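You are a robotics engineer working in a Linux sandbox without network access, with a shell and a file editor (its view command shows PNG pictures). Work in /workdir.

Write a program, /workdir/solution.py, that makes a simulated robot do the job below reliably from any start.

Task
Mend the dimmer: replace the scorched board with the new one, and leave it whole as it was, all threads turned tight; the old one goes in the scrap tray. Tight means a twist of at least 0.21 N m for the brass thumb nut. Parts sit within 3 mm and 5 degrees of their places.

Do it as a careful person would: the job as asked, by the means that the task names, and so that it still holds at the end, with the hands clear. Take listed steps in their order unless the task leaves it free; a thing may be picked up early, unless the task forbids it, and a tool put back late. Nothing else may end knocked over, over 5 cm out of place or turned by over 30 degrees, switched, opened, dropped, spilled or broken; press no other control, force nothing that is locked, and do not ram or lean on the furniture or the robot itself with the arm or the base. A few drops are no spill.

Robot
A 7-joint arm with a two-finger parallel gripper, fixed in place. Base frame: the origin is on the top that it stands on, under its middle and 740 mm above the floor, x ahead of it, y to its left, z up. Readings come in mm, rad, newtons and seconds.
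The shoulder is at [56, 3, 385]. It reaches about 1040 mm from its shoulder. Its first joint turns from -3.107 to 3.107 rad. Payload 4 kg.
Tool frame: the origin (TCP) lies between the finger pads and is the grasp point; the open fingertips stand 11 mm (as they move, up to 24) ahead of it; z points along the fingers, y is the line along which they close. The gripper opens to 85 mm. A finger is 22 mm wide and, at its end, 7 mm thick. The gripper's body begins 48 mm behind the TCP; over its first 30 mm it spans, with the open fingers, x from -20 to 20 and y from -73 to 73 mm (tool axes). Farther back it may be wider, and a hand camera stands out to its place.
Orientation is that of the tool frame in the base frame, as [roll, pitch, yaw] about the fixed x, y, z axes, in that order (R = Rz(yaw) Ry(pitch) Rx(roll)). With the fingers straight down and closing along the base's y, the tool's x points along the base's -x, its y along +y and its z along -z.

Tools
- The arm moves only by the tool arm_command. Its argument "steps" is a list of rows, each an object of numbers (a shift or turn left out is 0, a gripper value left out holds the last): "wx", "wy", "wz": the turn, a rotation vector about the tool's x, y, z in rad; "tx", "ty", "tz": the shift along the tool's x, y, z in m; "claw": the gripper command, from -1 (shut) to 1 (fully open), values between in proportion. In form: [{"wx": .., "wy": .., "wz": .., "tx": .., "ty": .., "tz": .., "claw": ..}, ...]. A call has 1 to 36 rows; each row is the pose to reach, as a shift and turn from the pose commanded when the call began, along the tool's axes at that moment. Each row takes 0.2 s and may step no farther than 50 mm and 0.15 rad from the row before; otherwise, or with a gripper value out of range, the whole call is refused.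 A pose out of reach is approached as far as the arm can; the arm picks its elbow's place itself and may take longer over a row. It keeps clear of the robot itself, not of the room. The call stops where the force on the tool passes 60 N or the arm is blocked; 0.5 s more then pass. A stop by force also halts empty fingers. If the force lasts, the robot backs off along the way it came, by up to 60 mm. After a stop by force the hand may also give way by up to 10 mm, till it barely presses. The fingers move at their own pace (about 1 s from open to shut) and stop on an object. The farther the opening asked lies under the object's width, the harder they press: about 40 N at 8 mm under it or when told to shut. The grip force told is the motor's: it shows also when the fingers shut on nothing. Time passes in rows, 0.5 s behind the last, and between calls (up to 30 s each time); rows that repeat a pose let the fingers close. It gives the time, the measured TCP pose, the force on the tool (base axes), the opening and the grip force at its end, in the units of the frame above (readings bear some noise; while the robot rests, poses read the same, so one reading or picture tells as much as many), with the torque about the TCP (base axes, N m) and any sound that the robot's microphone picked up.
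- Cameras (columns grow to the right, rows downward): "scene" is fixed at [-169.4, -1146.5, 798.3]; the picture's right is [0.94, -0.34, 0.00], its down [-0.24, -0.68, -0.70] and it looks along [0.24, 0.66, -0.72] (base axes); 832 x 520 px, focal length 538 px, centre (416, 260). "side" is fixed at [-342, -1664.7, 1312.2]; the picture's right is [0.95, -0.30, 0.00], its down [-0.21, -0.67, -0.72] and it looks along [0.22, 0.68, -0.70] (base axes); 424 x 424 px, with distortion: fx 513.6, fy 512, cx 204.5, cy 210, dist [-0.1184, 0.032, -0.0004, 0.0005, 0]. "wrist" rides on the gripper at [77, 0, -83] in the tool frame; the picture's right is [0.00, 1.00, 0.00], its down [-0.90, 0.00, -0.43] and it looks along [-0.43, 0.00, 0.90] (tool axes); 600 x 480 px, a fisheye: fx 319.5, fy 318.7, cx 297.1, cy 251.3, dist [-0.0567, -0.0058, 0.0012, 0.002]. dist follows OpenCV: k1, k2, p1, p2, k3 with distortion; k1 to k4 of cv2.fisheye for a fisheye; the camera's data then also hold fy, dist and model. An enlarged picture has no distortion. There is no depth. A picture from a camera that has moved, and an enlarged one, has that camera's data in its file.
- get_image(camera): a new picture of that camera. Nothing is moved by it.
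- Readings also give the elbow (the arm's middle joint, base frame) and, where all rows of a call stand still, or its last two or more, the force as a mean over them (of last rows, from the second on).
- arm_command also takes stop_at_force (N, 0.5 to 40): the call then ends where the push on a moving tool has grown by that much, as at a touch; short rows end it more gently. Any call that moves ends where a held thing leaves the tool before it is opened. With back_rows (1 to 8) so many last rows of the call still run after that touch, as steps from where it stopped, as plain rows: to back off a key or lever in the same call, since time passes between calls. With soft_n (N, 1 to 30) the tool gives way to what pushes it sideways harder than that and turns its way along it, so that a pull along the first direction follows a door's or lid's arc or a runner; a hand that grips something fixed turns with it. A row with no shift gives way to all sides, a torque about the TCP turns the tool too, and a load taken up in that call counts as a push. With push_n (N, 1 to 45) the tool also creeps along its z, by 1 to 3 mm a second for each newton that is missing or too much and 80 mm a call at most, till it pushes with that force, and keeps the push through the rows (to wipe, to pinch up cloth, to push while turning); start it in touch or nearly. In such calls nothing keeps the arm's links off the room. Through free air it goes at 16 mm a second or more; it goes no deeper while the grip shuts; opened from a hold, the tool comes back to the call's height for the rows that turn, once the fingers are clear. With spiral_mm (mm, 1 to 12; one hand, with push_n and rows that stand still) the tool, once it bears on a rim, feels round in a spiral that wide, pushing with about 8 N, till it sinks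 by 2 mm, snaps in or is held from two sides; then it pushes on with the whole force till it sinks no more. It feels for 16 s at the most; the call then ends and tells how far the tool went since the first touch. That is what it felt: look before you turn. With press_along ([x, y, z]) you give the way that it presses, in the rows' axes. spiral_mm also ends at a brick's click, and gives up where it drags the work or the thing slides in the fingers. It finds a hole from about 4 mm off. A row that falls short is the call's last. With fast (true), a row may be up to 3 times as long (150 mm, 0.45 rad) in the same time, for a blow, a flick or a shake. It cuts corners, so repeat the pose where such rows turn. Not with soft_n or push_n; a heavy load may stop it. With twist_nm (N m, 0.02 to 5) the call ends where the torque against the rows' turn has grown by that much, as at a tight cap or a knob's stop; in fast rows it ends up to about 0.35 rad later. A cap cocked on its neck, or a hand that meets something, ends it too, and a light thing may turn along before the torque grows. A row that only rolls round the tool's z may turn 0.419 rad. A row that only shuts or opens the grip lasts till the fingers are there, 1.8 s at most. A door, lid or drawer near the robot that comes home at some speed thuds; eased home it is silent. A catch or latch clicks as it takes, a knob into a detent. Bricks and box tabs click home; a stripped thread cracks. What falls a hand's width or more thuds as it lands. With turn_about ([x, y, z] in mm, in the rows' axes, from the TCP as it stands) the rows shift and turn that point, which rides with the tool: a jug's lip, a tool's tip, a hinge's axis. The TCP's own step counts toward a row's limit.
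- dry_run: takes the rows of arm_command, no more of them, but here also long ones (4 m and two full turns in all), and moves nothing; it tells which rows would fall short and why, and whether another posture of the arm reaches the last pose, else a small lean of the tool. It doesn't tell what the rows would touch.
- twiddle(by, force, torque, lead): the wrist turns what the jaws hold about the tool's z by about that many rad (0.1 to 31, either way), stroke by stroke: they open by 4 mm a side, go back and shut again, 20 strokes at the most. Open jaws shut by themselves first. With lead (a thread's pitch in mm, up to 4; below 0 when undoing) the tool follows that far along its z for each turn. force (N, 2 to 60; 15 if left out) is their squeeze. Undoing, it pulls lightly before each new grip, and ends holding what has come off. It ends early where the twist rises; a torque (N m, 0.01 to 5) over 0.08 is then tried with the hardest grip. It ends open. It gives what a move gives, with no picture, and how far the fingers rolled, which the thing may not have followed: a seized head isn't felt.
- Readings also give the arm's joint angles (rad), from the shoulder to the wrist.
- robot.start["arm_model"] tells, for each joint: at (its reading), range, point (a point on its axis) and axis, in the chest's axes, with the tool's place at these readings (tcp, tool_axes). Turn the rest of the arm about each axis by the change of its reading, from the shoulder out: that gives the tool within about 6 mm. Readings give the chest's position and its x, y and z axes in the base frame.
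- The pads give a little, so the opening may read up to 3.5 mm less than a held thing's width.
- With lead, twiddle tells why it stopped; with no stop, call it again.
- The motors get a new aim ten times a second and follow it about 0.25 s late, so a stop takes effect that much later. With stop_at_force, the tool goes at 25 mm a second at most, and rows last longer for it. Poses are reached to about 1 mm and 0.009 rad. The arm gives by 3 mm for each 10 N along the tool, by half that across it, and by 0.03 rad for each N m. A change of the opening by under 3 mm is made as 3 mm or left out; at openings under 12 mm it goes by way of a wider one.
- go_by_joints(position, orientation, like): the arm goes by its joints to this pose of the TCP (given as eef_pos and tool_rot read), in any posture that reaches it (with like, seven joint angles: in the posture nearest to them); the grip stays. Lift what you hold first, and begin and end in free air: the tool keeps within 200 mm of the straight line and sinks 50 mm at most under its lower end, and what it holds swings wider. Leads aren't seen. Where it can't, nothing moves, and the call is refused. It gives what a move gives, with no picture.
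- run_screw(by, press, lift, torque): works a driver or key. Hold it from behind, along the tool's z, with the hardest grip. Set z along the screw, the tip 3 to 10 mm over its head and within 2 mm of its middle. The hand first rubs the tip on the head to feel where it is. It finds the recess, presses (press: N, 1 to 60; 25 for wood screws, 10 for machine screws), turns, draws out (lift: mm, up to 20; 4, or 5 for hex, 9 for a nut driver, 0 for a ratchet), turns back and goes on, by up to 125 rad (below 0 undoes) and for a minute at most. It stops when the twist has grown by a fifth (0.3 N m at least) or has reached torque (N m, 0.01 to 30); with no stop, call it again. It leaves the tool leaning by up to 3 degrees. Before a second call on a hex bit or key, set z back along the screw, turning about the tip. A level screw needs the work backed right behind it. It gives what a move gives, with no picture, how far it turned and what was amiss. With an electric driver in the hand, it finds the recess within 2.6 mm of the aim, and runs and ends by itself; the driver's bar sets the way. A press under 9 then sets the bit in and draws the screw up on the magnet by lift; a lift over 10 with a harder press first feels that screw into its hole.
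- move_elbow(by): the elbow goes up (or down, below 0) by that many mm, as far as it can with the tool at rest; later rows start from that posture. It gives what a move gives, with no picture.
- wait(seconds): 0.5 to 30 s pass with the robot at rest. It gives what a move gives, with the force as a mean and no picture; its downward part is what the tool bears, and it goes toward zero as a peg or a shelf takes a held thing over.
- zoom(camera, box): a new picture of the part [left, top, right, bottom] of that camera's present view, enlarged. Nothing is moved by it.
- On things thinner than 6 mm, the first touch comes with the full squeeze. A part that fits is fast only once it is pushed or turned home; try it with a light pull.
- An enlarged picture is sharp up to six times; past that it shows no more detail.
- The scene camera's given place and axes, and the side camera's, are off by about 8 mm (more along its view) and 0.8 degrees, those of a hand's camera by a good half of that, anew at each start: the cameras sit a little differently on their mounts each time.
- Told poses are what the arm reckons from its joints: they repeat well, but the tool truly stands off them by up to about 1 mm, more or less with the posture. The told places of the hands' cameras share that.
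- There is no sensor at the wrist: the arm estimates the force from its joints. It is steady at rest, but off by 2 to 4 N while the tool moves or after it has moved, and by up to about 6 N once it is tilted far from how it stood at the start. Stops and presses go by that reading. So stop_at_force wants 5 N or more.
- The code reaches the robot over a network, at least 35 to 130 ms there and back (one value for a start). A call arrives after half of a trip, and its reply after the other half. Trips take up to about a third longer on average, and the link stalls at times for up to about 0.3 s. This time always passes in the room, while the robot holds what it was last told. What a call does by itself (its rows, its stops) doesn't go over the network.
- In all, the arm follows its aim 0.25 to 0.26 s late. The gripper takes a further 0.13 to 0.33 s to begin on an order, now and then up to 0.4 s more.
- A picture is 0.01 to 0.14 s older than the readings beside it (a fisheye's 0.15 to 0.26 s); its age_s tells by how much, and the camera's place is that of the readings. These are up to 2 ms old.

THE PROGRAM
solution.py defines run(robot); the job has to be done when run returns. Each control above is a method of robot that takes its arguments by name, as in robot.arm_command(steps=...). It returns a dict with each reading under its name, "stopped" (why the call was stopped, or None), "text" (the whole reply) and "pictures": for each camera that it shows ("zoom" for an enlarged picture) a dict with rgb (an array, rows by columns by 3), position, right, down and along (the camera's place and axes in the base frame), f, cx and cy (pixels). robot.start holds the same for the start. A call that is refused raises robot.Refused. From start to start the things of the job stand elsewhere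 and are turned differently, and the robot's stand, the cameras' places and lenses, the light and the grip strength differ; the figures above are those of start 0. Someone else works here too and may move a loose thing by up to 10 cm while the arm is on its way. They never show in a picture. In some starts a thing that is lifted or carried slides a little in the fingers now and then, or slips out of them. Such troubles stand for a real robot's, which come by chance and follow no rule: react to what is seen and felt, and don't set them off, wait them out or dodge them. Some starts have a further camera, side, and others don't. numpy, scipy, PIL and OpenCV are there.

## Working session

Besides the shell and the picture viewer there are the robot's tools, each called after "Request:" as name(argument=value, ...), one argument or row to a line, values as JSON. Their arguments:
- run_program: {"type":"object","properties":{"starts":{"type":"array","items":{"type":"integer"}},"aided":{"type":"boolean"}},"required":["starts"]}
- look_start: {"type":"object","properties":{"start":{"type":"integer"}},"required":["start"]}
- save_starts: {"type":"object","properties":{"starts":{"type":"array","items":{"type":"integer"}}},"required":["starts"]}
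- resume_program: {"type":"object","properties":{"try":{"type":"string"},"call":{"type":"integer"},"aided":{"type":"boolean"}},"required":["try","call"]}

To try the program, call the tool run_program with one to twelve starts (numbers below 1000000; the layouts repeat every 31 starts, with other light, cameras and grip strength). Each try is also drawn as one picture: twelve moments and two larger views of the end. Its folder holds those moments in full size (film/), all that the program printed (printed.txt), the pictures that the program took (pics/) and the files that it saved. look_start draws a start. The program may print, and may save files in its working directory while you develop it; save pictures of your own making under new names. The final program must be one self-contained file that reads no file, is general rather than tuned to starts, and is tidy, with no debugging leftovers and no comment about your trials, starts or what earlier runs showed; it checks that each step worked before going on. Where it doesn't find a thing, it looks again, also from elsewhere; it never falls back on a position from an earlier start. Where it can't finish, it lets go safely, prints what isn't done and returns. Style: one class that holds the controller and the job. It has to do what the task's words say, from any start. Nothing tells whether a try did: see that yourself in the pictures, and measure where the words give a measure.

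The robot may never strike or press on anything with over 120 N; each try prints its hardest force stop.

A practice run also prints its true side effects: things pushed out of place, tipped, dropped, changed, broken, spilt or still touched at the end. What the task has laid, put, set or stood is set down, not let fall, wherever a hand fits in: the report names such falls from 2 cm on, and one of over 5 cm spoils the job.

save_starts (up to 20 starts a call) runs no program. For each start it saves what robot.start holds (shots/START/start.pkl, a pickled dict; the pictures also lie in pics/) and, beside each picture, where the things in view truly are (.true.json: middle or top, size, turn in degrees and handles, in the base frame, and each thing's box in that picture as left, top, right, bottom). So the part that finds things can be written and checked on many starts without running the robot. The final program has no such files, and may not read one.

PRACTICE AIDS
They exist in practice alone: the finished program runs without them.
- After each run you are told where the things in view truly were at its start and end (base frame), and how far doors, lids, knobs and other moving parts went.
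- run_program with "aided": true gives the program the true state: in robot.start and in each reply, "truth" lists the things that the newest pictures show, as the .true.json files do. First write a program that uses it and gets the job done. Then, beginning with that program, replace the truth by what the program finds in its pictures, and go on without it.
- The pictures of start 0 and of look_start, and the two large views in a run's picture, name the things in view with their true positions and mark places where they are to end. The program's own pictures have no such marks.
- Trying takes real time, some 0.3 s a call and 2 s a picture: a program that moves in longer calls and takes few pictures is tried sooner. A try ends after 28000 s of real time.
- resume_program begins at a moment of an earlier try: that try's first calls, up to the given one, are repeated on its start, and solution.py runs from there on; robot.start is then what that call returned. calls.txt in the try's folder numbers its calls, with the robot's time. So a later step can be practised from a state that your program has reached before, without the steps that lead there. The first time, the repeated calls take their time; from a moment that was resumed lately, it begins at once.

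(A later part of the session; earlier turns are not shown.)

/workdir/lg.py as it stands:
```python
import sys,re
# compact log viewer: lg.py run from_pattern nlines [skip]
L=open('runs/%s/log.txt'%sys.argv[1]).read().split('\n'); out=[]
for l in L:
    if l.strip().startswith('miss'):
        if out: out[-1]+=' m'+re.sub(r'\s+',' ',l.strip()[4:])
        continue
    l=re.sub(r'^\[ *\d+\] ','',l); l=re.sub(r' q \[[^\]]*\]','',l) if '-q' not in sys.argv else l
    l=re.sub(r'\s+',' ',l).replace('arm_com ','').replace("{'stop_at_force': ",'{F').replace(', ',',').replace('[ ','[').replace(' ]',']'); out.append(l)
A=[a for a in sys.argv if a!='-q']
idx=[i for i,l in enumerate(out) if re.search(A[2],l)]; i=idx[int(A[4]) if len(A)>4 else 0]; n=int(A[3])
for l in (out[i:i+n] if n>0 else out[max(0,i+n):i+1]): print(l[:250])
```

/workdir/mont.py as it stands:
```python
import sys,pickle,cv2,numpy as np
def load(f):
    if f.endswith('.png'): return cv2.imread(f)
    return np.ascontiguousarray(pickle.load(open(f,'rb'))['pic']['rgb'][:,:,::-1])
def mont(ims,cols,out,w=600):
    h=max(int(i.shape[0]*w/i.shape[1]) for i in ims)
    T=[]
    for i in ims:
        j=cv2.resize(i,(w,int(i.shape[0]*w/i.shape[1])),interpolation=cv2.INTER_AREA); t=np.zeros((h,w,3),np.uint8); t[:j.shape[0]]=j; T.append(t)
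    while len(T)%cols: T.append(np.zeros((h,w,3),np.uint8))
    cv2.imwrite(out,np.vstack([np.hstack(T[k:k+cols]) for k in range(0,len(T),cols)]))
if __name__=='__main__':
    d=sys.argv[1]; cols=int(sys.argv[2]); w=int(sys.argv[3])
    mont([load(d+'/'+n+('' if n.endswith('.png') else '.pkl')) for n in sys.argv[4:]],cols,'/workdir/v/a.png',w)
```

View /workdir/runs/018_start9/film.png

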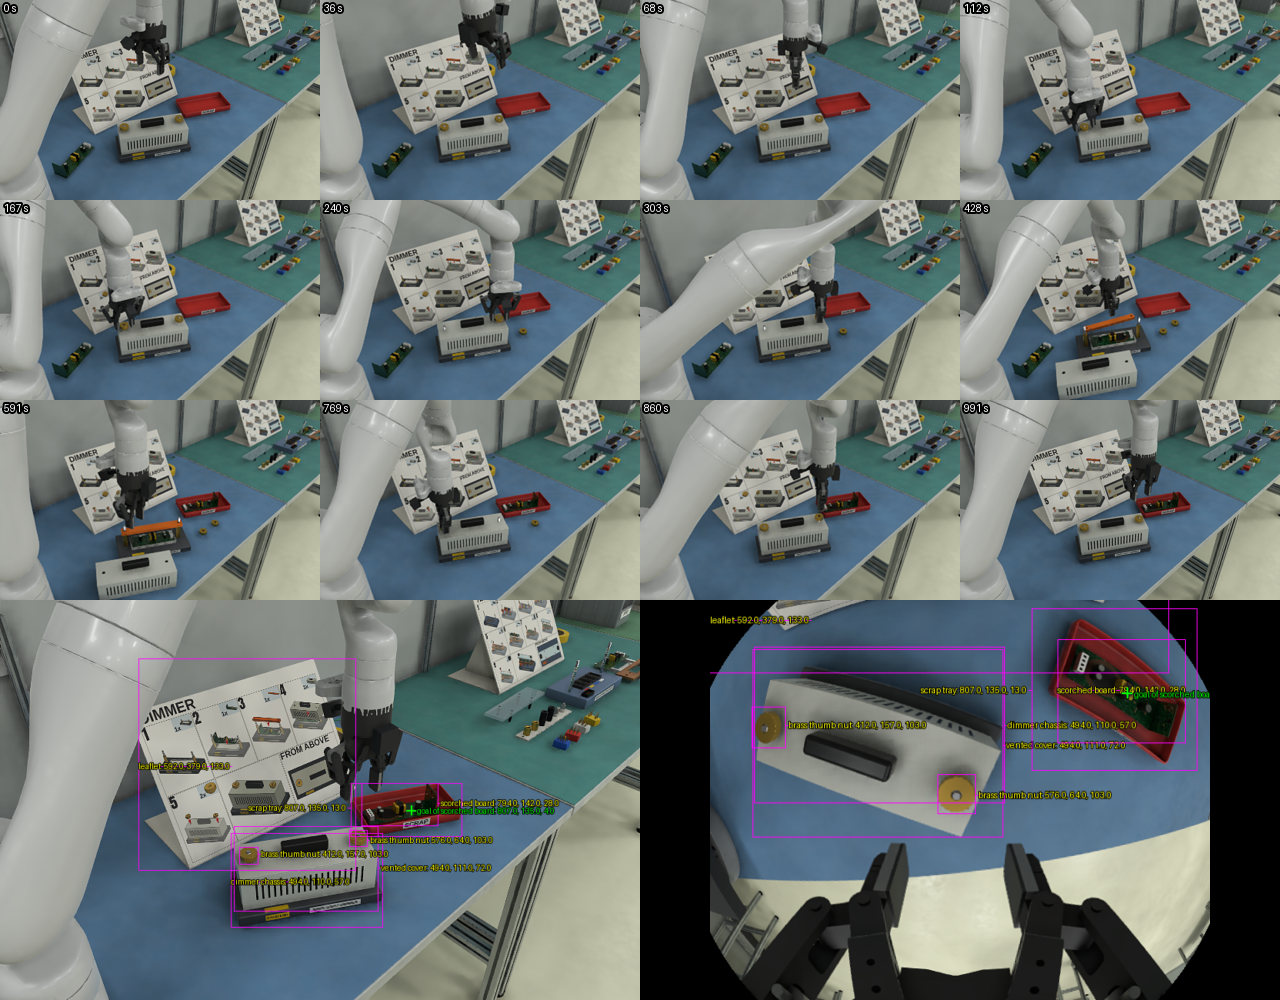

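```bash
cd /workdir && python dv.py 018_start1 3 560 84 85 86 87 88 89 && grep -E 'fit p.* (chassis|bar|stud)' runs/018_start1/log.txt | cut -c1-170
```

```text
[ 614]  fit p041 bar  q 0.99 n 139 [ 406.35 -480.87   79.    146.38] change [-0.27  0.    0.    0.    0.   -0.06]
[ 624]  fit p042 bar  q 0.99 n 131 [ 406.17 -480.99   79.    146.45] change [ 0.08  0.2   0.   -0.   -0.    0.06]
[ 636]  fit p043 bar HELD q 0.99 n 97 [ 405.68 -480.96  114.8   146.56] change [ 0.65  0.31 -0.73  0.    0.02 -0.11]
[ 636]  fit p043 bar HELD q 0.99 n 97 [ 405.68 -480.96  114.8   146.56] change [ 0.65  0.31 -0.73  0.    0.02 -0.11]
[ 646]  fit p044 bar HELD q 1.00 n 95 [ 242.9  -333.24   54.79 -160.1 ] change [-0.15  0.04  0.29 -0.02  0.18  0.  ]
[ 646]  fit p044 bar HELD q 1.00 n 95 [ 242.9  -333.24   54.79 -160.1 ] change [-0.15  0.04  0.29 -0.02  0.18  0.  ]
[ 660]  fit p045 bar HELD q 1.00 n 94 [ 243.24 -333.14   -0.34 -159.96] change [-0.12 -0.04  0.5  -0.01 -0.04  0.12]
[ 660]  fit p045 bar HELD q 1.00 n 94 [ 243.24 -333.14   -0.34 -159.96] change [-0.12 -0.04  0.5  -0.01 -0.04  0.12]
[ 665]  fit p046 bar  q 0.99 n 140 [ 243.28 -332.89   -0.23 -159.92] change [-0.3  -0.01 -0.23  0.03 -0.13  0.08]
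[ 790]  fit p061 chassis  q 0.72 n 533 [ 405.56 -480.38    0.    146.37] change [ 0.66  0.03  0.   -0.   -0.   -0.08]
[ 810]  fit p063 chassis  q 0.94 n 86 [ 405.9  -481.19    0.    146.37] change [-0.73  0.49 -0.    0.   -0.    0.  ]
[ 846]  fit p067 bar  q 0.97 n 146 [ 243.2  -332.93   -0.   -159.96] change [-0.21  0.01 -0.    0.    0.    0.04]
[ 856]  fit p068 bar  q 0.98 n 140 [ 243.44 -333.12   -0.   -159.93] change [-0.16  0.26 -0.    0.   -0.    0.03]
[ 868]  fit p069 bar HELD q 1.00 n 95 [ 243.47 -333.5     4.14 -159.95] change [ 0.01  0.31 -0.58 -0.01  0.2  -0.04]
[ 868]  fit p069 bar HELD q 1.00 n 95 [ 243.47 -333.5     4.13 -159.95] change [ 0.01  0.31 -0.59 -0.01  0.2  -0.04]
[ 882]  fit p071 chassis  q 0.79 n 517 [ 405.56 -480.44    0.01  146.36] change [-0.04  0.05  0.    0.   -0.   -0.01]
[ 898]  fit p072 bar HELD q 0.99 n 97 [ 405.85 -480.18  142.47  146.6 ] change [ 0.09 -0.07 -0.51 -0.01 -0.17  0.03]
[ 898]  fit p072 bar HELD q 0.99 n 97 [ 405.85 -480.19  142.48  146.6 ] change [ 0.09 -0.07 -0.51 -0.01 -0.17  0.03]
[ 900]  fit p073 chassis  q 0.57 n 72 [ 406.04 -481.04    0.01  146.33] change [-0.72  0.23  0.    0.    0.   -0.03]
[ 915]  fit p074 bar HELD q 0.96 n 96 [ 406.23 -481.08   79.07  146.29] change [-0.01  0.04  0.42 -0.   -0.09 -0.  ]
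[ 915]  fit p074 bar HELD q 0.96 n 96 [ 406.23 -481.08   79.06  146.29] change [-0.    0.04  0.42 -0.   -0.09 -0.  ]
[ 922]  fit p075 bar  q 1.00 n 131 [ 406.36 -481.03   79.3   146.34] change [-0.26 -0.19  0.29 -0.28 -0.36  0.  ]
[ 989]  fit p085 chassis  q 0.79 n 325 [ 407.18 -478.07    0.01  147.56] change [-2.77 -4.39  0.01  0.   -0.   -1.8 ]
[1044]  fit p089 chassis  q 0.73 n 354 [ 404.03 -476.11    0.01  146.42] change [ 3.71  0.03 -0.    0.   -0.   -1.14]
[1102]  fit p093 chassis  q 0.77 n 353 [ 406.94 -477.88    0.01  147.76] change [-3.4  -0.13  0.01  0.   -0.    1.34]
[1160]  fit p097 chassis  q 0.73 n 375 [ 406.01 -477.2     0.03  147.18] change [ 1.15 -0.08  0.01  0.   -0.   -0.57]
[1214]  fit p101 chassis  q 0.73 n 368 [ 406.62 -477.68    0.04  147.35] change [-0.77  0.07  0.01  0.   -0.    0.17]
```

View /workdir/v/a.png

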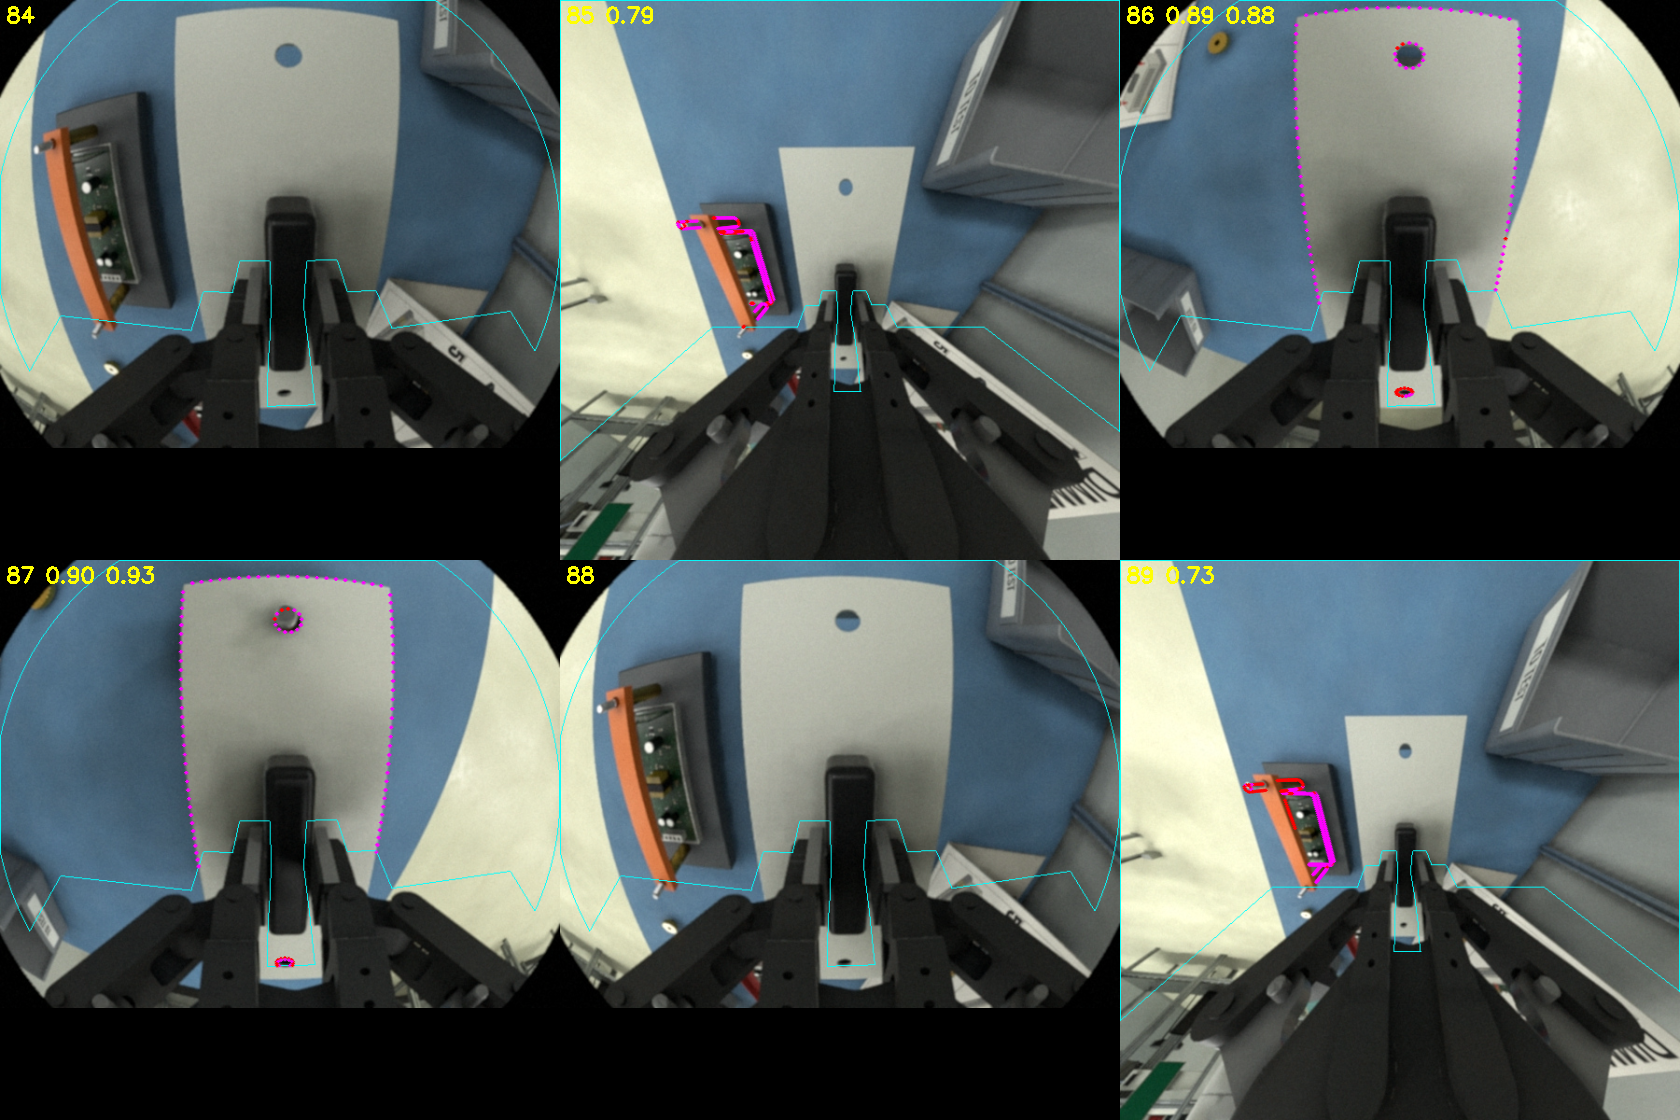

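```bash
cd /workdir && python lg.py 018_start1 'fell short' -14 0 -q; echo; python lg.py 018_start1 'fell short' 12 0 -q
```

```text
 #467 1 t 836.4 [412.2,-481.7,147.6] F [0.4,0.7,-3.4] gap 18.0 36.9 q [-0.8 1.15 0.29 0.8 -0.17 1.47 -2.72]  m [ 0.1 0.1 0.3 0.2 -3.8 1. ]
 #468 11 {F6} t 838.0 [412.1,-482.7,143.2] F [0.9,1.1,-1.2] gap 18.0 37.0 q [-0.8 1.16 0.3 0.8 -0.17 1.47 -2.71] ["stopped in row 4: the force on the tool changed by as much as was asked; the commanded pose now lies on the row's line,as far along as 
 #469 9 {F10} t 840.0 [412.0,-482.2,135.7] F [-0.4,0.8,0.7] gap 18.0 36.4 q [-0.8 1.16 0.3 0.81 -0.17 1.45 -2.71] ["stopped in row 7: the force on the tool changed by as much as was asked; the commanded pose now lies on the row's line,as far along as
 fit p103 cover HELD q 0.96 n 97 [412.87 -481.74 37.01 147.51] change [-6.79 -0.14 0.34 -0.1 4.9 -0.04]
 fit p103 cover HELD q 0.96 n 97 [412.87 -481.75 37.01 147.51] change [-6.79 -0.14 0.34 -0.1 4.9 -0.04]
!! set_down raised the cover did not go down into its place
!! put_on raised the cover did not go down into its place
back_off
 #472 9 {F25} t 843.9 [411.7,-481.6,175.4] F [1.3,1.5,-4.5] gap 18.0 36.9 q [-0.8 1.12 0.31 0.78 -0.17 1.53 -2.71]  m [-0.3 0.6 -0.3 1.9 4.7 0.3]
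set_down bench
 #473 10 t 846.6 [312.6,-591.9,220.5] F [0.2,1.0,-2.3] gap 18.0 36.9 q [-1.04 1.38 0.36 0.04 -0.09 2. -2.36] ['out of reach,approached as far as the arm can: row 8 (row 8: joint 4 at its end (1 is at the shoulder); short by 18.0 mm and 0.0 rad)'] m [
 #474 6 t 848.6 [313.6,-594.9,207.5] F [1.0,1.3,-1.7] gap 18.0 37.3 q [-1.05 1.4 0.44 0.03 -0.17 1.98 -2.36] ['out of reach,approached as far as the arm can: row 4 (row 4: joint 4 at its end (1 is at the shoulder); short by 13.0 mm and 0.0 rad)'] m [
 #475 move_el 0 {'by': 120} t 849.6 [313.7,-594.9,207.6] F [1.1,1.3,-1.7] gap 18.0 37.0 q [-1.05 1.4 0.44 0.03 -0.17 1.98 -2.36] ['out of reach,approached as far as the arm can: row 1']
 #476 5 t 851.5 [314.4,-596.7,197.1] F [-0.9,1.6,-2.3] gap 18.0 36.6 q [-1.04 1.41 0.51 0.04 -0.24 1.97 -2.35] ['out of reach,approached as far as the arm can: row 4 (row 4: joint 4 at its end (1 is at the shoulder); short by 27.0 mm and 0.0 rad)'] m
!! set_down raised the arm was stopped on its way (it fell short)

!! set_down raised the arm was stopped on its way (it fell short)
back_off
 #477 9 {F25} t 853.9 [306.7,-581.8,237.6] F [1.4,0.9,-4.7] gap 18.0 36.8 q [-0.97 1.24 0.58 0.35 -0.27 1.85 -2.28]  m [0.6 0.3 0.5 0.7 1.9 0. ]
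set_down bench
 #478 move_el 0 {'by': 120} t 855.5 [306.3,-581.9,237.4] F [1.1,1.1,-2.8] gap 18.0 36.6 q [-0.99 1.23 0.4 0.34 -0.11 1.84 -2.32] ['out of reach,approached as far as the arm can: row 1']
 #479 6 t 857.3 [313.5,-593.0,221.0] F [0.7,0.7,-2.0] gap 18.0 37.2 q [-1.05 1.38 0.39 0.03 -0.12 2. -2.36] ['out of reach,approached as far as the arm can: row 4 (row 4: joint 4 at its end (1 is at the shoulder); short by 15.0 mm and 0.0 rad)'] m [-
 #480 6 t 859.4 [314.0,-596.0,207.4] F [1.1,0.7,-2.6] gap 18.0 36.7 q [-1.05 1.41 0.34 0.02 -0.08 1.98 -2.36] ['out of reach,approached as far as the arm can: row 4 (row 4: joint 4 at its end (1 is at the shoulder); short by 12.0 mm and 0.0 rad)'] m 
 #481 5 t 861.3 [314.0,-597.1,195.6] F [0.0,1.6,-2.4] gap 18.0 36.7 q [-1.05 1.41 0.47 0.04 -0.21 1.96 -2.35] ['out of reach,approached as far as the arm can: row 4 (row 4: joint 4 at its end (1 is at the shoulder); short by 25.0 mm and 0.0 rad)'] m 
!! set_down raised the arm was stopped on its way (it fell short)
back_off
 #482 9 {F25} t 863.7 [306.2,-581.4,236.1] F [0.0,-0.1,-3.4] gap 18.0 36.8 q [-0.96 1.24 0.58 0.36 -0.27 1.84 -2.28]  m [ 0.7 0.7 0.5 -2.8 -2.2 2.7]
set_down bench
```

```bash
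cd /workdir && python lg.py 018_start22 'did not go down' -28 0; echo;  python lg.py 018_start0 'did not go down' -24 0
```

```text
 #267 1 t 464.0 [146.9,131.6,34.7] F [-1.7,-2.0,-1.3] gap 43.9 0.0  m [ 0.2 0.1 0.4 -1.4 0.3 -6.4]
 #268 1 t 464.7 [146.9,131.5,34.7] F [-1.7,-1.4,-0.1] gap 43.9 0.0  m [ 0.2 0. 0.4 5.9 -5.6 3.8]
 #269 1 t 465.5 [147.0,131.4,33.9] F [-2.1,-1.4,0.3] gap 43.9 0.0  m [ 0.3 -0.1 -0.4 -0.4 0.3 4.1]
 #270 1 t 466.8 [147.0,131.4,33.8] F [-1.9,-1.2,0.6] gap 22.1 35.5  m [ 0.2 -0. -0.3 -1.2 0.1 0.6]
 #271 1 t 467.6 [146.9,131.6,38.9] F [-1.7,-0.9,-2.2] gap 22.1 35.4  m [ 0.1 0.2 -0.2 -1.2 0.1 2.6]
 #272 1 t 468.3 [161.8,131.5,39.2] F [-2.1,-1.2,-0.7] gap 22.1 35.5  m [-0.1 -0.1 0.1 -1.2 0.1 2.6]
 fit p058 board HELD q 0.72 n 229 [152.42 131.26 5.42 -88.91] change [0.29 -1.25 0.65 0.22 -0.25 0.15]
 fit p058 board HELD q 0.73 n 230 [152.41 131.26 5.43 -88.89] change [0.29 -1.26 0.65 0.24 -0.24 0.17]
set_down chassis
locate chassis
 #275 20 t 474.3 [352.7,185.8,200.5] F [0.4,0.3,-1.9] gap 22.1 35.8  m [ 0.1 -0.4 -0.2 -4.8 -0.1 -5.6]
 #276 4 t 475.8 [449.9,213.3,200.9] F [-0.1,-1.5,-3.0] gap 22.1 36.0  m [-0.2 -0.8 0.2 1.2 -3.2 -3.2]
 search [59] 10 140 score 0.52 [407.68 109.41 0. -7.89] was [407.68 109.41 0. -7.89] 0.2s
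 fit p060 chassis q 0.73 n 407 [407.2 109.39 -0. -7.97] change [-0.47 -0.09 -0. -0. 0. -0.07]
 #280 16 t 481.8 [408.8,118.0,176.1] F [-2.3,0.7,-0.5] gap 22.1 35.6  m [-0.1 -0.3 -0.6 0.7 -1.2 0.5]
 fit p061 board HELD q 0.76 n 227 [407.27 109.06 142.73 -7.47] change [-0.04 -0.48 -0.21 -0.03 -0.2 0.44]
 fit p061 board HELD q 0.75 n 229 [407.26 109.16 142.8 -7.52] change [-0.07 -0.39 -0.14 -0.01 -0.16 0.39]
 fit p062 chassis q 0.85 n 538 [407.4 109.7 0. -7.9] change [0.15 0.33 0. -0. -0. 0.07]
 #284 20 {F9} t 488.6 [408.7,118.3,76.3] F [-0.1,2.1,0.2] gap 22.1 35.7  m [-0.6 -0.6 -0.6 -0.3 -4.4 -3.4]
 #285 1 {F9} t 489.4 [409.2,118.8,72.1] F [-0.8,1.9,-1.3] gap 22.1 35.9  m [-0.1 -0.2 0.2 1.6 -4.8 -3.1]
 #286 1 t 490.1 [409.2,118.8,71.8] F [-0.6,1.7,-1.2] gap 22.1 35.5  m [-0.1 -0.2 -0.1 1.6 -4.8 -3.1]
 #287 1 t 490.9 [409.2,118.8,71.8] F [-0.8,1.6,-1.3] gap 22.1 35.7  m [-0.1 -0.2 -0.1 1.6 -4.8 -3.1]
 #288 1 t 491.6 [409.0,118.5,71.7] F [-0.6,2.2,-1.5] gap 22.1 35.6  m [-0.3 -0.5 -0.2 -2.6 8.3 -2.7]
 #289 1 t 492.5 [409.4,119.3,72.2] F [-0.2,1.6,-2.5] gap 22.1 35.7  m [ 0.1 0.3 0.3 2.2 -0.4 1.6]
 #290 5 {F6} t 493.7 [409.6,119.1,69.0] F [0.0,0.7,1.5] gap 22.1 35.8 ["stopped in row 3: the force on the tool changed by as much as was asked; the commanded pose now lies on the row's line,as far along as the tool got"] m [ 0.3 0.1 7.6 2. -2.2 2.5]
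 #291 4 {F10} t 495.1 [409.6,119.1,68.8] F [-1.0,0.0,0.9] gap 22.1 35.7 ["stopped in row 4: the force on the tool changed by as much as was asked; the commanded pose now lies on the row's line,as far along as the tool got"] m [ 0.3 0.1 7.4 -2.3 -4.2 
 fit p063 board HELD q 0.72 n 228 [407.99 110.66 35.15 -7.66] change [-0.1 0.44 0.08 -0.18 -0.19 0.14]
 fit p063 board HELD q 0.63 n 230 [407.86 112.47 35.86 -9.05] change [-0.47 2.22 0.8 -0.7 0.2 -1.25]
!! set_down raised the new board did not go down into its place

 #309 6 {F10} t 501.1 [152.0,-316.0,26.5] F [-0.3,-1.8,0.0] gap 44.0 0.0  m [ 0.3 -0. -0.2 -0.1 4.1 5.7]
 #310 1 t 502.1 [151.9,-316.0,26.7] F [-0.2,-1.6,0.2] gap 44.0 0.0  m [ 0.2 -0. 0. -1.8 3.1 5.7]
 #311 1 t 502.9 [151.9,-316.0,26.7] F [-1.2,-2.3,-0.2] gap 44.0 0.1  m [ 0.2 -0. 0. -1.8 3.1 -3.3]
 #312 1 t 504.3 [151.1,-315.7,27.0] F [-1.0,0.1,1.2] gap 24.0 40.1  m [-0.6 0.3 0.3 -2.3 -2. -3.3]
 #313 1 t 505.1 [151.1,-315.0,31.8] F [-0.6,-1.4,-2.2] gap 24.0 39.4  m [-0.6 1. 0.1 -3.6 -3.9 -3.3]
 #314 1 t 505.9 [151.1,-315.2,31.7] F [-0.5,-1.3,-2.2] gap 24.0 40.2  m [-0.6 0.8 0. -3.6 -3.9 -3.3]
 fit p069 bar HELD q 1.00 n 93 [152.21 -315.52 4.03 -60.33] change [0.29 0.14 -0.65 0.01 0.49 0.05]
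 fit p069 bar HELD q 1.00 n 93 [152.21 -315.52 4.03 -60.33] change [0.29 0.14 -0.65 0.01 0.48 0.05]
set_down chassis
locate chassis
 #317 6 t 509.1 [151.8,-296.6,201.2] F [-1.2,-2.0,-0.2] gap 24.0 39.8  m [-0.4 -0.1 0.4 -3.6 -3.8 -2.3]
 search [70] 18 140 score 0.68 [43.73 -325.62 0. -60.89] was [43.73 -325.62 0. -60.89] 0.2s
 fit p071 chassis q 0.83 n 416 [43.79 -325.56 0. -60.99] change [-0.02 0.08 0. -0. 0. -0.1]
 #321 5 t 512.6 [42.2,-323.9,169.8] F [-0.9,-1.7,-0.6] gap 24.0 40.1  m [-0.6 1.5 -0.5 -1. -1.3 -4.6]
 fit p072 bar HELD q 0.99 n 95 [43.71 -324.38 141.89 -61.26] change [0.19 0.1 -0.9 0.02 -0.15 -0.06]
 fit p072 bar HELD q 0.99 n 95 [43.71 -324.38 141.89 -61.26] change [0.19 0.1 -0.9 0.02 -0.15 -0.06]
 fit p073 chassis q 0.95 n 125 [45.21 -327.38 0. -60.97] change [2.28 0.37 -0. 0. 0. 0.02]
 #325 6 {F9} t 515.9 [43.7,-326.0,145.1] F [-0.9,-2.2,0.4] gap 24.0 40.3  m [-0.4 1.2 -0.1 -3. -2.9 -6. ]
 #326 1 t 516.7 [43.7,-326.3,145.4] F [-0.8,-2.3,0.4] gap 24.0 39.3  m [-0.4 0.9 0.2 -4.8 -3.9 -6. ]
 #327 1 t 517.5 [43.8,-327.2,144.7] F [-0.2,-0.9,-1.0] gap 24.0 39.8  m [-0.3 -0. -0.5 3.1 0.5 -1. ]
 #328 17 {F6} t 520.5 [43.2,-326.5,122.4] F [-0.7,-3.2,-0.3] gap 24.0 39.5 ["stopped in row 12: the force on the tool changed by as much as was asked; the commanded pose now lies on the row's line,as far along as the tool got"] m [-0.9 0.7 17.7 1.3 -
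 #329 8 {F10} t 521.8 [43.4,-326.4,122.3] F [-0.5,-1.2,3.1] gap 24.0 40.0 ["stopped in row 3: the force on the tool changed by as much as was asked; the commanded pose now lies on the row's line,as far along as the tool got"] m [-0.7 0.8 17.6 1.3 -0.
 fit p074 bar HELD q 0.99 n 93 [44.59 -326.6 94.71 -61.02] change [-0.2 -0.08 0.81 0.01 0.03 -0.06]
 fit p074 bar HELD q 0.99 n 93 [44.59 -326.6 94.71 -61.02] change [-0.2 -0.08 0.81 0.01 0.03 -0.06]
!! set_down raised the bar did not go down into its place
```

```bash
cd /workdir && python lg.py 018_start0 'did not go down' 62 0 | grep -v 'HELD q.*XX' | cut -c1-190 | awk '!(/fit p/ && $2==p){print} {p=$2}'; echo; python lg.py 018_start7 'did not go down' -14 0| cut -c1-190
```

```text
!! set_down raised the bar did not go down into its place
!! put_on raised the bar did not go down into its place
back_off
 #332 9 {F25} t 525.5 [43.8,-326.6,162.3] F [0.4,-2.3,-2.1] gap 24.0 39.9  m [ 0.4 -0.2 0. -2.8 0.9 1. ]
put_on bar
set_down chassis
locate chassis
 #333 5 t 527.1 [152.5,-296.6,200.8] F [-2.0,-3.5,-0.2] gap 24.0 39.9  m [ 0.2 0. 0. 0.8 -1.4 -2.4]
 search [75] 18 140 score 0.67 [43.79 -325.56 0. -60.99] was [43.79 -325.56 0. -60.99] 0.2s
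 fit p076 chassis q 0.84 n 418 [43.64 -325.64 0. -61.01] change [-0.01 -0.17 0. -0. 0. -0.02]
 #337 5 t 532.2 [42.8,-326.0,170.4] F [-1.5,-0.9,-0.2] gap 24.0 40.0  m [ 0.1 -0.4 0. -0.1 3.3 -1.5]
 fit p077 bar HELD q 0.98 n 93 [43.69 -326.22 142.64 -61.07] change [-0.11 0.01 -0.08 0. -0.37 -0.06]
 fit p078 chassis q 0.70 n 101 [45.19 -327.74 0. -60.97] change [2.59 0.34 0. 0. 0. 0.05]
 #341 6 {F9} t 535.8 [44.6,-328.3,144.4] F [-0.6,-1.6,0.5] gap 24.0 40.1  m [ 0.2 -0.4 -0.1 1.1 -2. -1.2]
 #342 1 t 536.6 [44.6,-328.2,144.3] F [-0.8,-1.2,0.8] gap 24.0 39.6  m [ 0.2 -0.3 -0.2 2.1 -3.7 -1.2]
 #343 17 {F6} t 537.8 [44.9,-328.9,140.1] F [-0.3,-3.0,1.1] gap 24.0 39.8 ["stopped in row 3: the force on the tool changed by as much as was asked; the commanded pose now lies on the row's 
 #344 15 {F10} t 539.1 [44.7,-328.7,140.1] F [-0.6,-2.0,-0.4] gap 24.0 39.6 ["stopped in row 3: the force on the tool changed by as much as was asked; the commanded pose now lies on the row'
 fit p079 bar HELD q 1.00 n 93 [45.62 -328.7 112.55 -60.88] change [0.12 -0.02 -0.13 0. 0.09 0.01]
!! set_down raised the bar did not go down into its place
!! put_on raised the bar did not go down into its place
back_off
 #347 9 {F25} t 542.9 [44.3,-328.4,180.0] F [-0.1,-2.9,-1.3] gap 24.0 39.8  m [-0.4 0.3 -0.1 1.7 1. -0. ]
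put_on bar
set_down chassis
locate chassis
 #348 5 t 544.5 [152.0,-296.0,201.2] F [-1.0,-1.8,2.0] gap 24.0 39.6  m [-0.2 0.7 0.4 3.2 -5.8 1.9]
 search [80] 18 140 score 0.68 [43.64 -325.64 0. -61.01] was [43.64 -325.64 0. -61.01] 0.2s
 fit p081 chassis q 0.85 n 418 [43.7 -325.82 0. -60.99] change [0.19 -0.03 0. -0. 0. 0.02]
 #352 5 t 549.2 [42.5,-325.0,171.1] F [0.6,-0.7,0.2] gap 24.0 39.4  m [-0.3 0.8 0.5 2.8 2.5 -0.6]
 fit p082 bar HELD q 0.99 n 95 [43.97 -325.14 142.6 -60.95] change [0.22 0.11 -0.65 0.03 0.17 0.01]
 fit p083 chassis q 0.96 n 122 [44.23 -326.1 0. -60.92] change [0.5 0.32 -0. 0. 0. 0.07]
 #356 6 {F9} t 552.6 [42.4,-325.6,145.0] F [0.4,-1.1,0.9] gap 24.0 39.7  m [-0.7 0.3 -0.3 6.6 1.8 0.4]
 #357 1 t 553.4 [42.4,-325.6,145.1] F [0.3,-1.3,1.1] gap 24.0 39.5  m [-0.7 0.3 -0.2 5.7 3.6 -1.6]
 #358 1 t 554.2 [43.3,-326.0,145.4] F [-0.2,-0.7,-0.7] gap 24.0 40.2  m [ 0.2 -0.1 0.1 3.1 -6.1 -1.6]
 #359 17 {F6} t 558.5 [42.9,-325.3,106.3] F [-0.3,-0.6,-0.2] gap 24.0 39.8 ["stopped in row 17: the force on the tool changed by as much as was asked; the commanded pose now lies on the row'
 fit p084 bar HELD q 0.96 n 93 [43.81 -325.78 78.95 -60.94] change [-0.41 -0.09 1.14 -0. 0.14 -0.01]
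 #362 1 t 561.2 [42.9,-325.3,106.2] F [0.0,-2.1,-1.6] gap 44.0 0.1  m [-0. 0. -0.1 0. -0. 0. ]
 #363 2 t 562.2 [43.1,-325.0,161.6] F [0.9,-2.3,-0.9] gap 44.0 0.1  m [ 0.2 0.3 0.3 -2.7 0.8 -0. ]
 fit p085 bar q 0.98 n 131 [43.78 -325.72 78.96 -60.91] change [-0.54 -0.21 -0.04 -0.01 -0.2 0.02]
put_on cover
locate cover
 #366 18 t 567.8 [110.1,-540.2,262.4] F [0.6,-2.0,-0.7] gap 44.0 0.1  m [ 1.4 -0. 0.3 -3.2 4.1 7.5]
 search [86] 4 140 score 0.83 [132. -534. 0. 20.] was [135. -531. 0. 20.] 0.2s
 fit p087 cover q 0.88 n 182 [135.82 -531.94 0. 20.37] change [0.45 -1.16 0. 0. -0. 0.37]
pick cover
 #370 1 t 570.6 [110.2,-540.1,262.3] F [1.0,-2.5,-0.8] gap 38.0 0.0  m [ 1.5 0.1 0.2 -3.2 4.1 7.5]
 #371 20 t 575.3 [130.5,-534.3,261.8] F [-1.3,-1.3,-0.2] gap 38.0 0.0  m [ 1.6 -0.2 -0.3 -0.7 2.5 2. ]
 #372 9 t 577.7 [136.2,-532.4,154.3] F [-0.2,-1.7,-0.6] gap 38.0 0.0  m [ 1. -0.2 -0.9 0.1 4.3 4.5]
 fit p088 cover q 0.88 n 135 [136.14 -531.31 -0. 20.32] change [0.52 0.47 -0. -0. -0. -0.05]
 #375 1 t 579.8 [136.5,-531.2,128.5] F [-0.3,-2.7,0.9] gap 38.0 0.0  m [1. 0.4 0.3 0.1 4.3 5.4]
 #376 1 t 580.6 [136.0,-532.2,127.9] F [-0.6,-3.1,0.5] gap 38.0 0.2  m [ 0.5 -0.6 -0.3 0.1 4.3 5.4]
 #377 1 t 581.4 [135.7,-531.7,128.3] F [0.1,-1.4,0.3] gap 38.0 0.0  m [ 0.2 -0.1 0.1 -3.9 -5.7 -3.6]
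 #378 6 {F10} t 583.2 [135.7,-531.6,99.6] F [0.0,-2.9,-0.1] gap 38.0 0.0  m [ 0.2 -0. -0.6 -2. -5. -3.6]
 #379 1 t 584.0 [135.7,-531.7,100.0] F [0.0,-2.8,-0.2] gap 38.0 0.1  m [ 0.2 -0.1 -0.2 -3.9 -5.7 -3.6]
 #380 1 t 585.5 [135.6,-531.4,100.0] F [1.0,-3.0,0.2] gap 18.0 39.7  m [ 0.1 0.2 -0.2 -2. -5. -3.6]
 #381 1 t 586.2 [135.4,-531.2,103.8] F [-0.9,-2.6,-5.0] gap 18.0 39.3  m [-0.1 0.4 -1.4 -2. -5. -3.6]
 #382 1 t 587.0 [135.4,-531.5,103.8] F [-0.8,-2.5,-5.0] gap 18.0 40.2  m [-0.1 0.1 -1.4 -2. -5. -3.6]
 fit p089 cover HELD q 0.85 n 109 [135.93 -531.34 3.37 20.04] change [-0.92 0.48 -0.29 0.15 0.33 -0.1]

 #358 20 t 672.2 [105.5,-654.2,200.8] F [-1.1,0.3,-1.0] gap 24.0 35.9  m [-0.1 0.1 -0.1 -4.7 -1.4 -2.5]
 #359 7 t 674.3 [133.8,-655.7,171.4] F [-0.6,-1.4,0.7] gap 24.0 35.2  m [ 0.8 -0.8 2.1 -4.5 -0.5 -2.9]
 fit p072 bar HELD q 0.98 n 92 [134.39 -655.43 142.68 74.9] change [0.1 -0.22 -0.68 0. -0.49 0.01]
 fit p072 bar HELD q 0.98 n 92 [134.39 -655.43 142.68 74.9] change [0.1 -0.22 -0.68 0. -0.49 0.01]
 fit p073 chassis q 0.96 n 136 [133.03 -655.67 0. 74.96] change [-0.35 0.45 0. -0. -0. -0.11]
 #363 6 {F9} t 677.8 [132.7,-655.4,143.9] F [-1.3,-0.9,0.1] gap 24.0 35.9  m [ 0.4 -0.4 -0.1 -3.2 2.4 -2.8]
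 #364 1 t 678.6 [132.8,-655.3,144.1] F [-1.4,-1.0,0.0] gap 24.0 35.4  m [ 0.5 -0.3 0.1 -3.2 2.4 -2.8]
 #365 1 t 679.4 [132.3,-654.1,143.7] F [-0.1,-1.2,0.0] gap 24.0 36.0  m [ 0. 0.9 -0.3 -3.2 2.4 -2.8]
 #366 1 t 680.3 [132.4,-654.3,143.8] F [-0.7,0.7,-0.8] gap 24.0 35.4  m [ 0.1 0.7 -0.2 -0.2 -5.8 6.2]
 #367 1 t 681.1 [132.2,-655.0,143.5] F [-0.7,-0.3,-0.8] gap 24.0 35.7  m [-0.1 -0. -0.5 4.2 6.7 -0.8]
 #368 17 {F6} t 684.1 [132.3,-655.1,121.2] F [-0.6,-1.5,0.7] gap 24.0 35.4 ["stopped in row 12: the force on the tool changed by as much as was asked; the commanded pose now lies on the row'
 #369 8 {F10} t 686.3 [132.8,-654.9,107.2] F [0.2,2.2,5.3] gap 24.0 36.1  m [ 0.5 0.1 3.7 -15.6 2.5 -2.8]
 fit p074 bar HELD q 0.97 n 97 [133.37 -656.35 81.23 75.08] change [0.21 0.07 0.7 0.01 -2.2 0.17]
 fit p074 bar HELD q 0.97 n 97 [133.37 -656.35 81.23 75.08] change [0.21 0.07 0.7 0.01 -2.2 0.17]
!! set_down raised the bar did not go down into its place
```

```bash
cd /workdir && python dv.py 018_start22 3 560 58 60 61 62 63 && cp v/a.png v/b.png && python dv.py 018_start0 3 560 71 73 74
```

```text
(no output)
```

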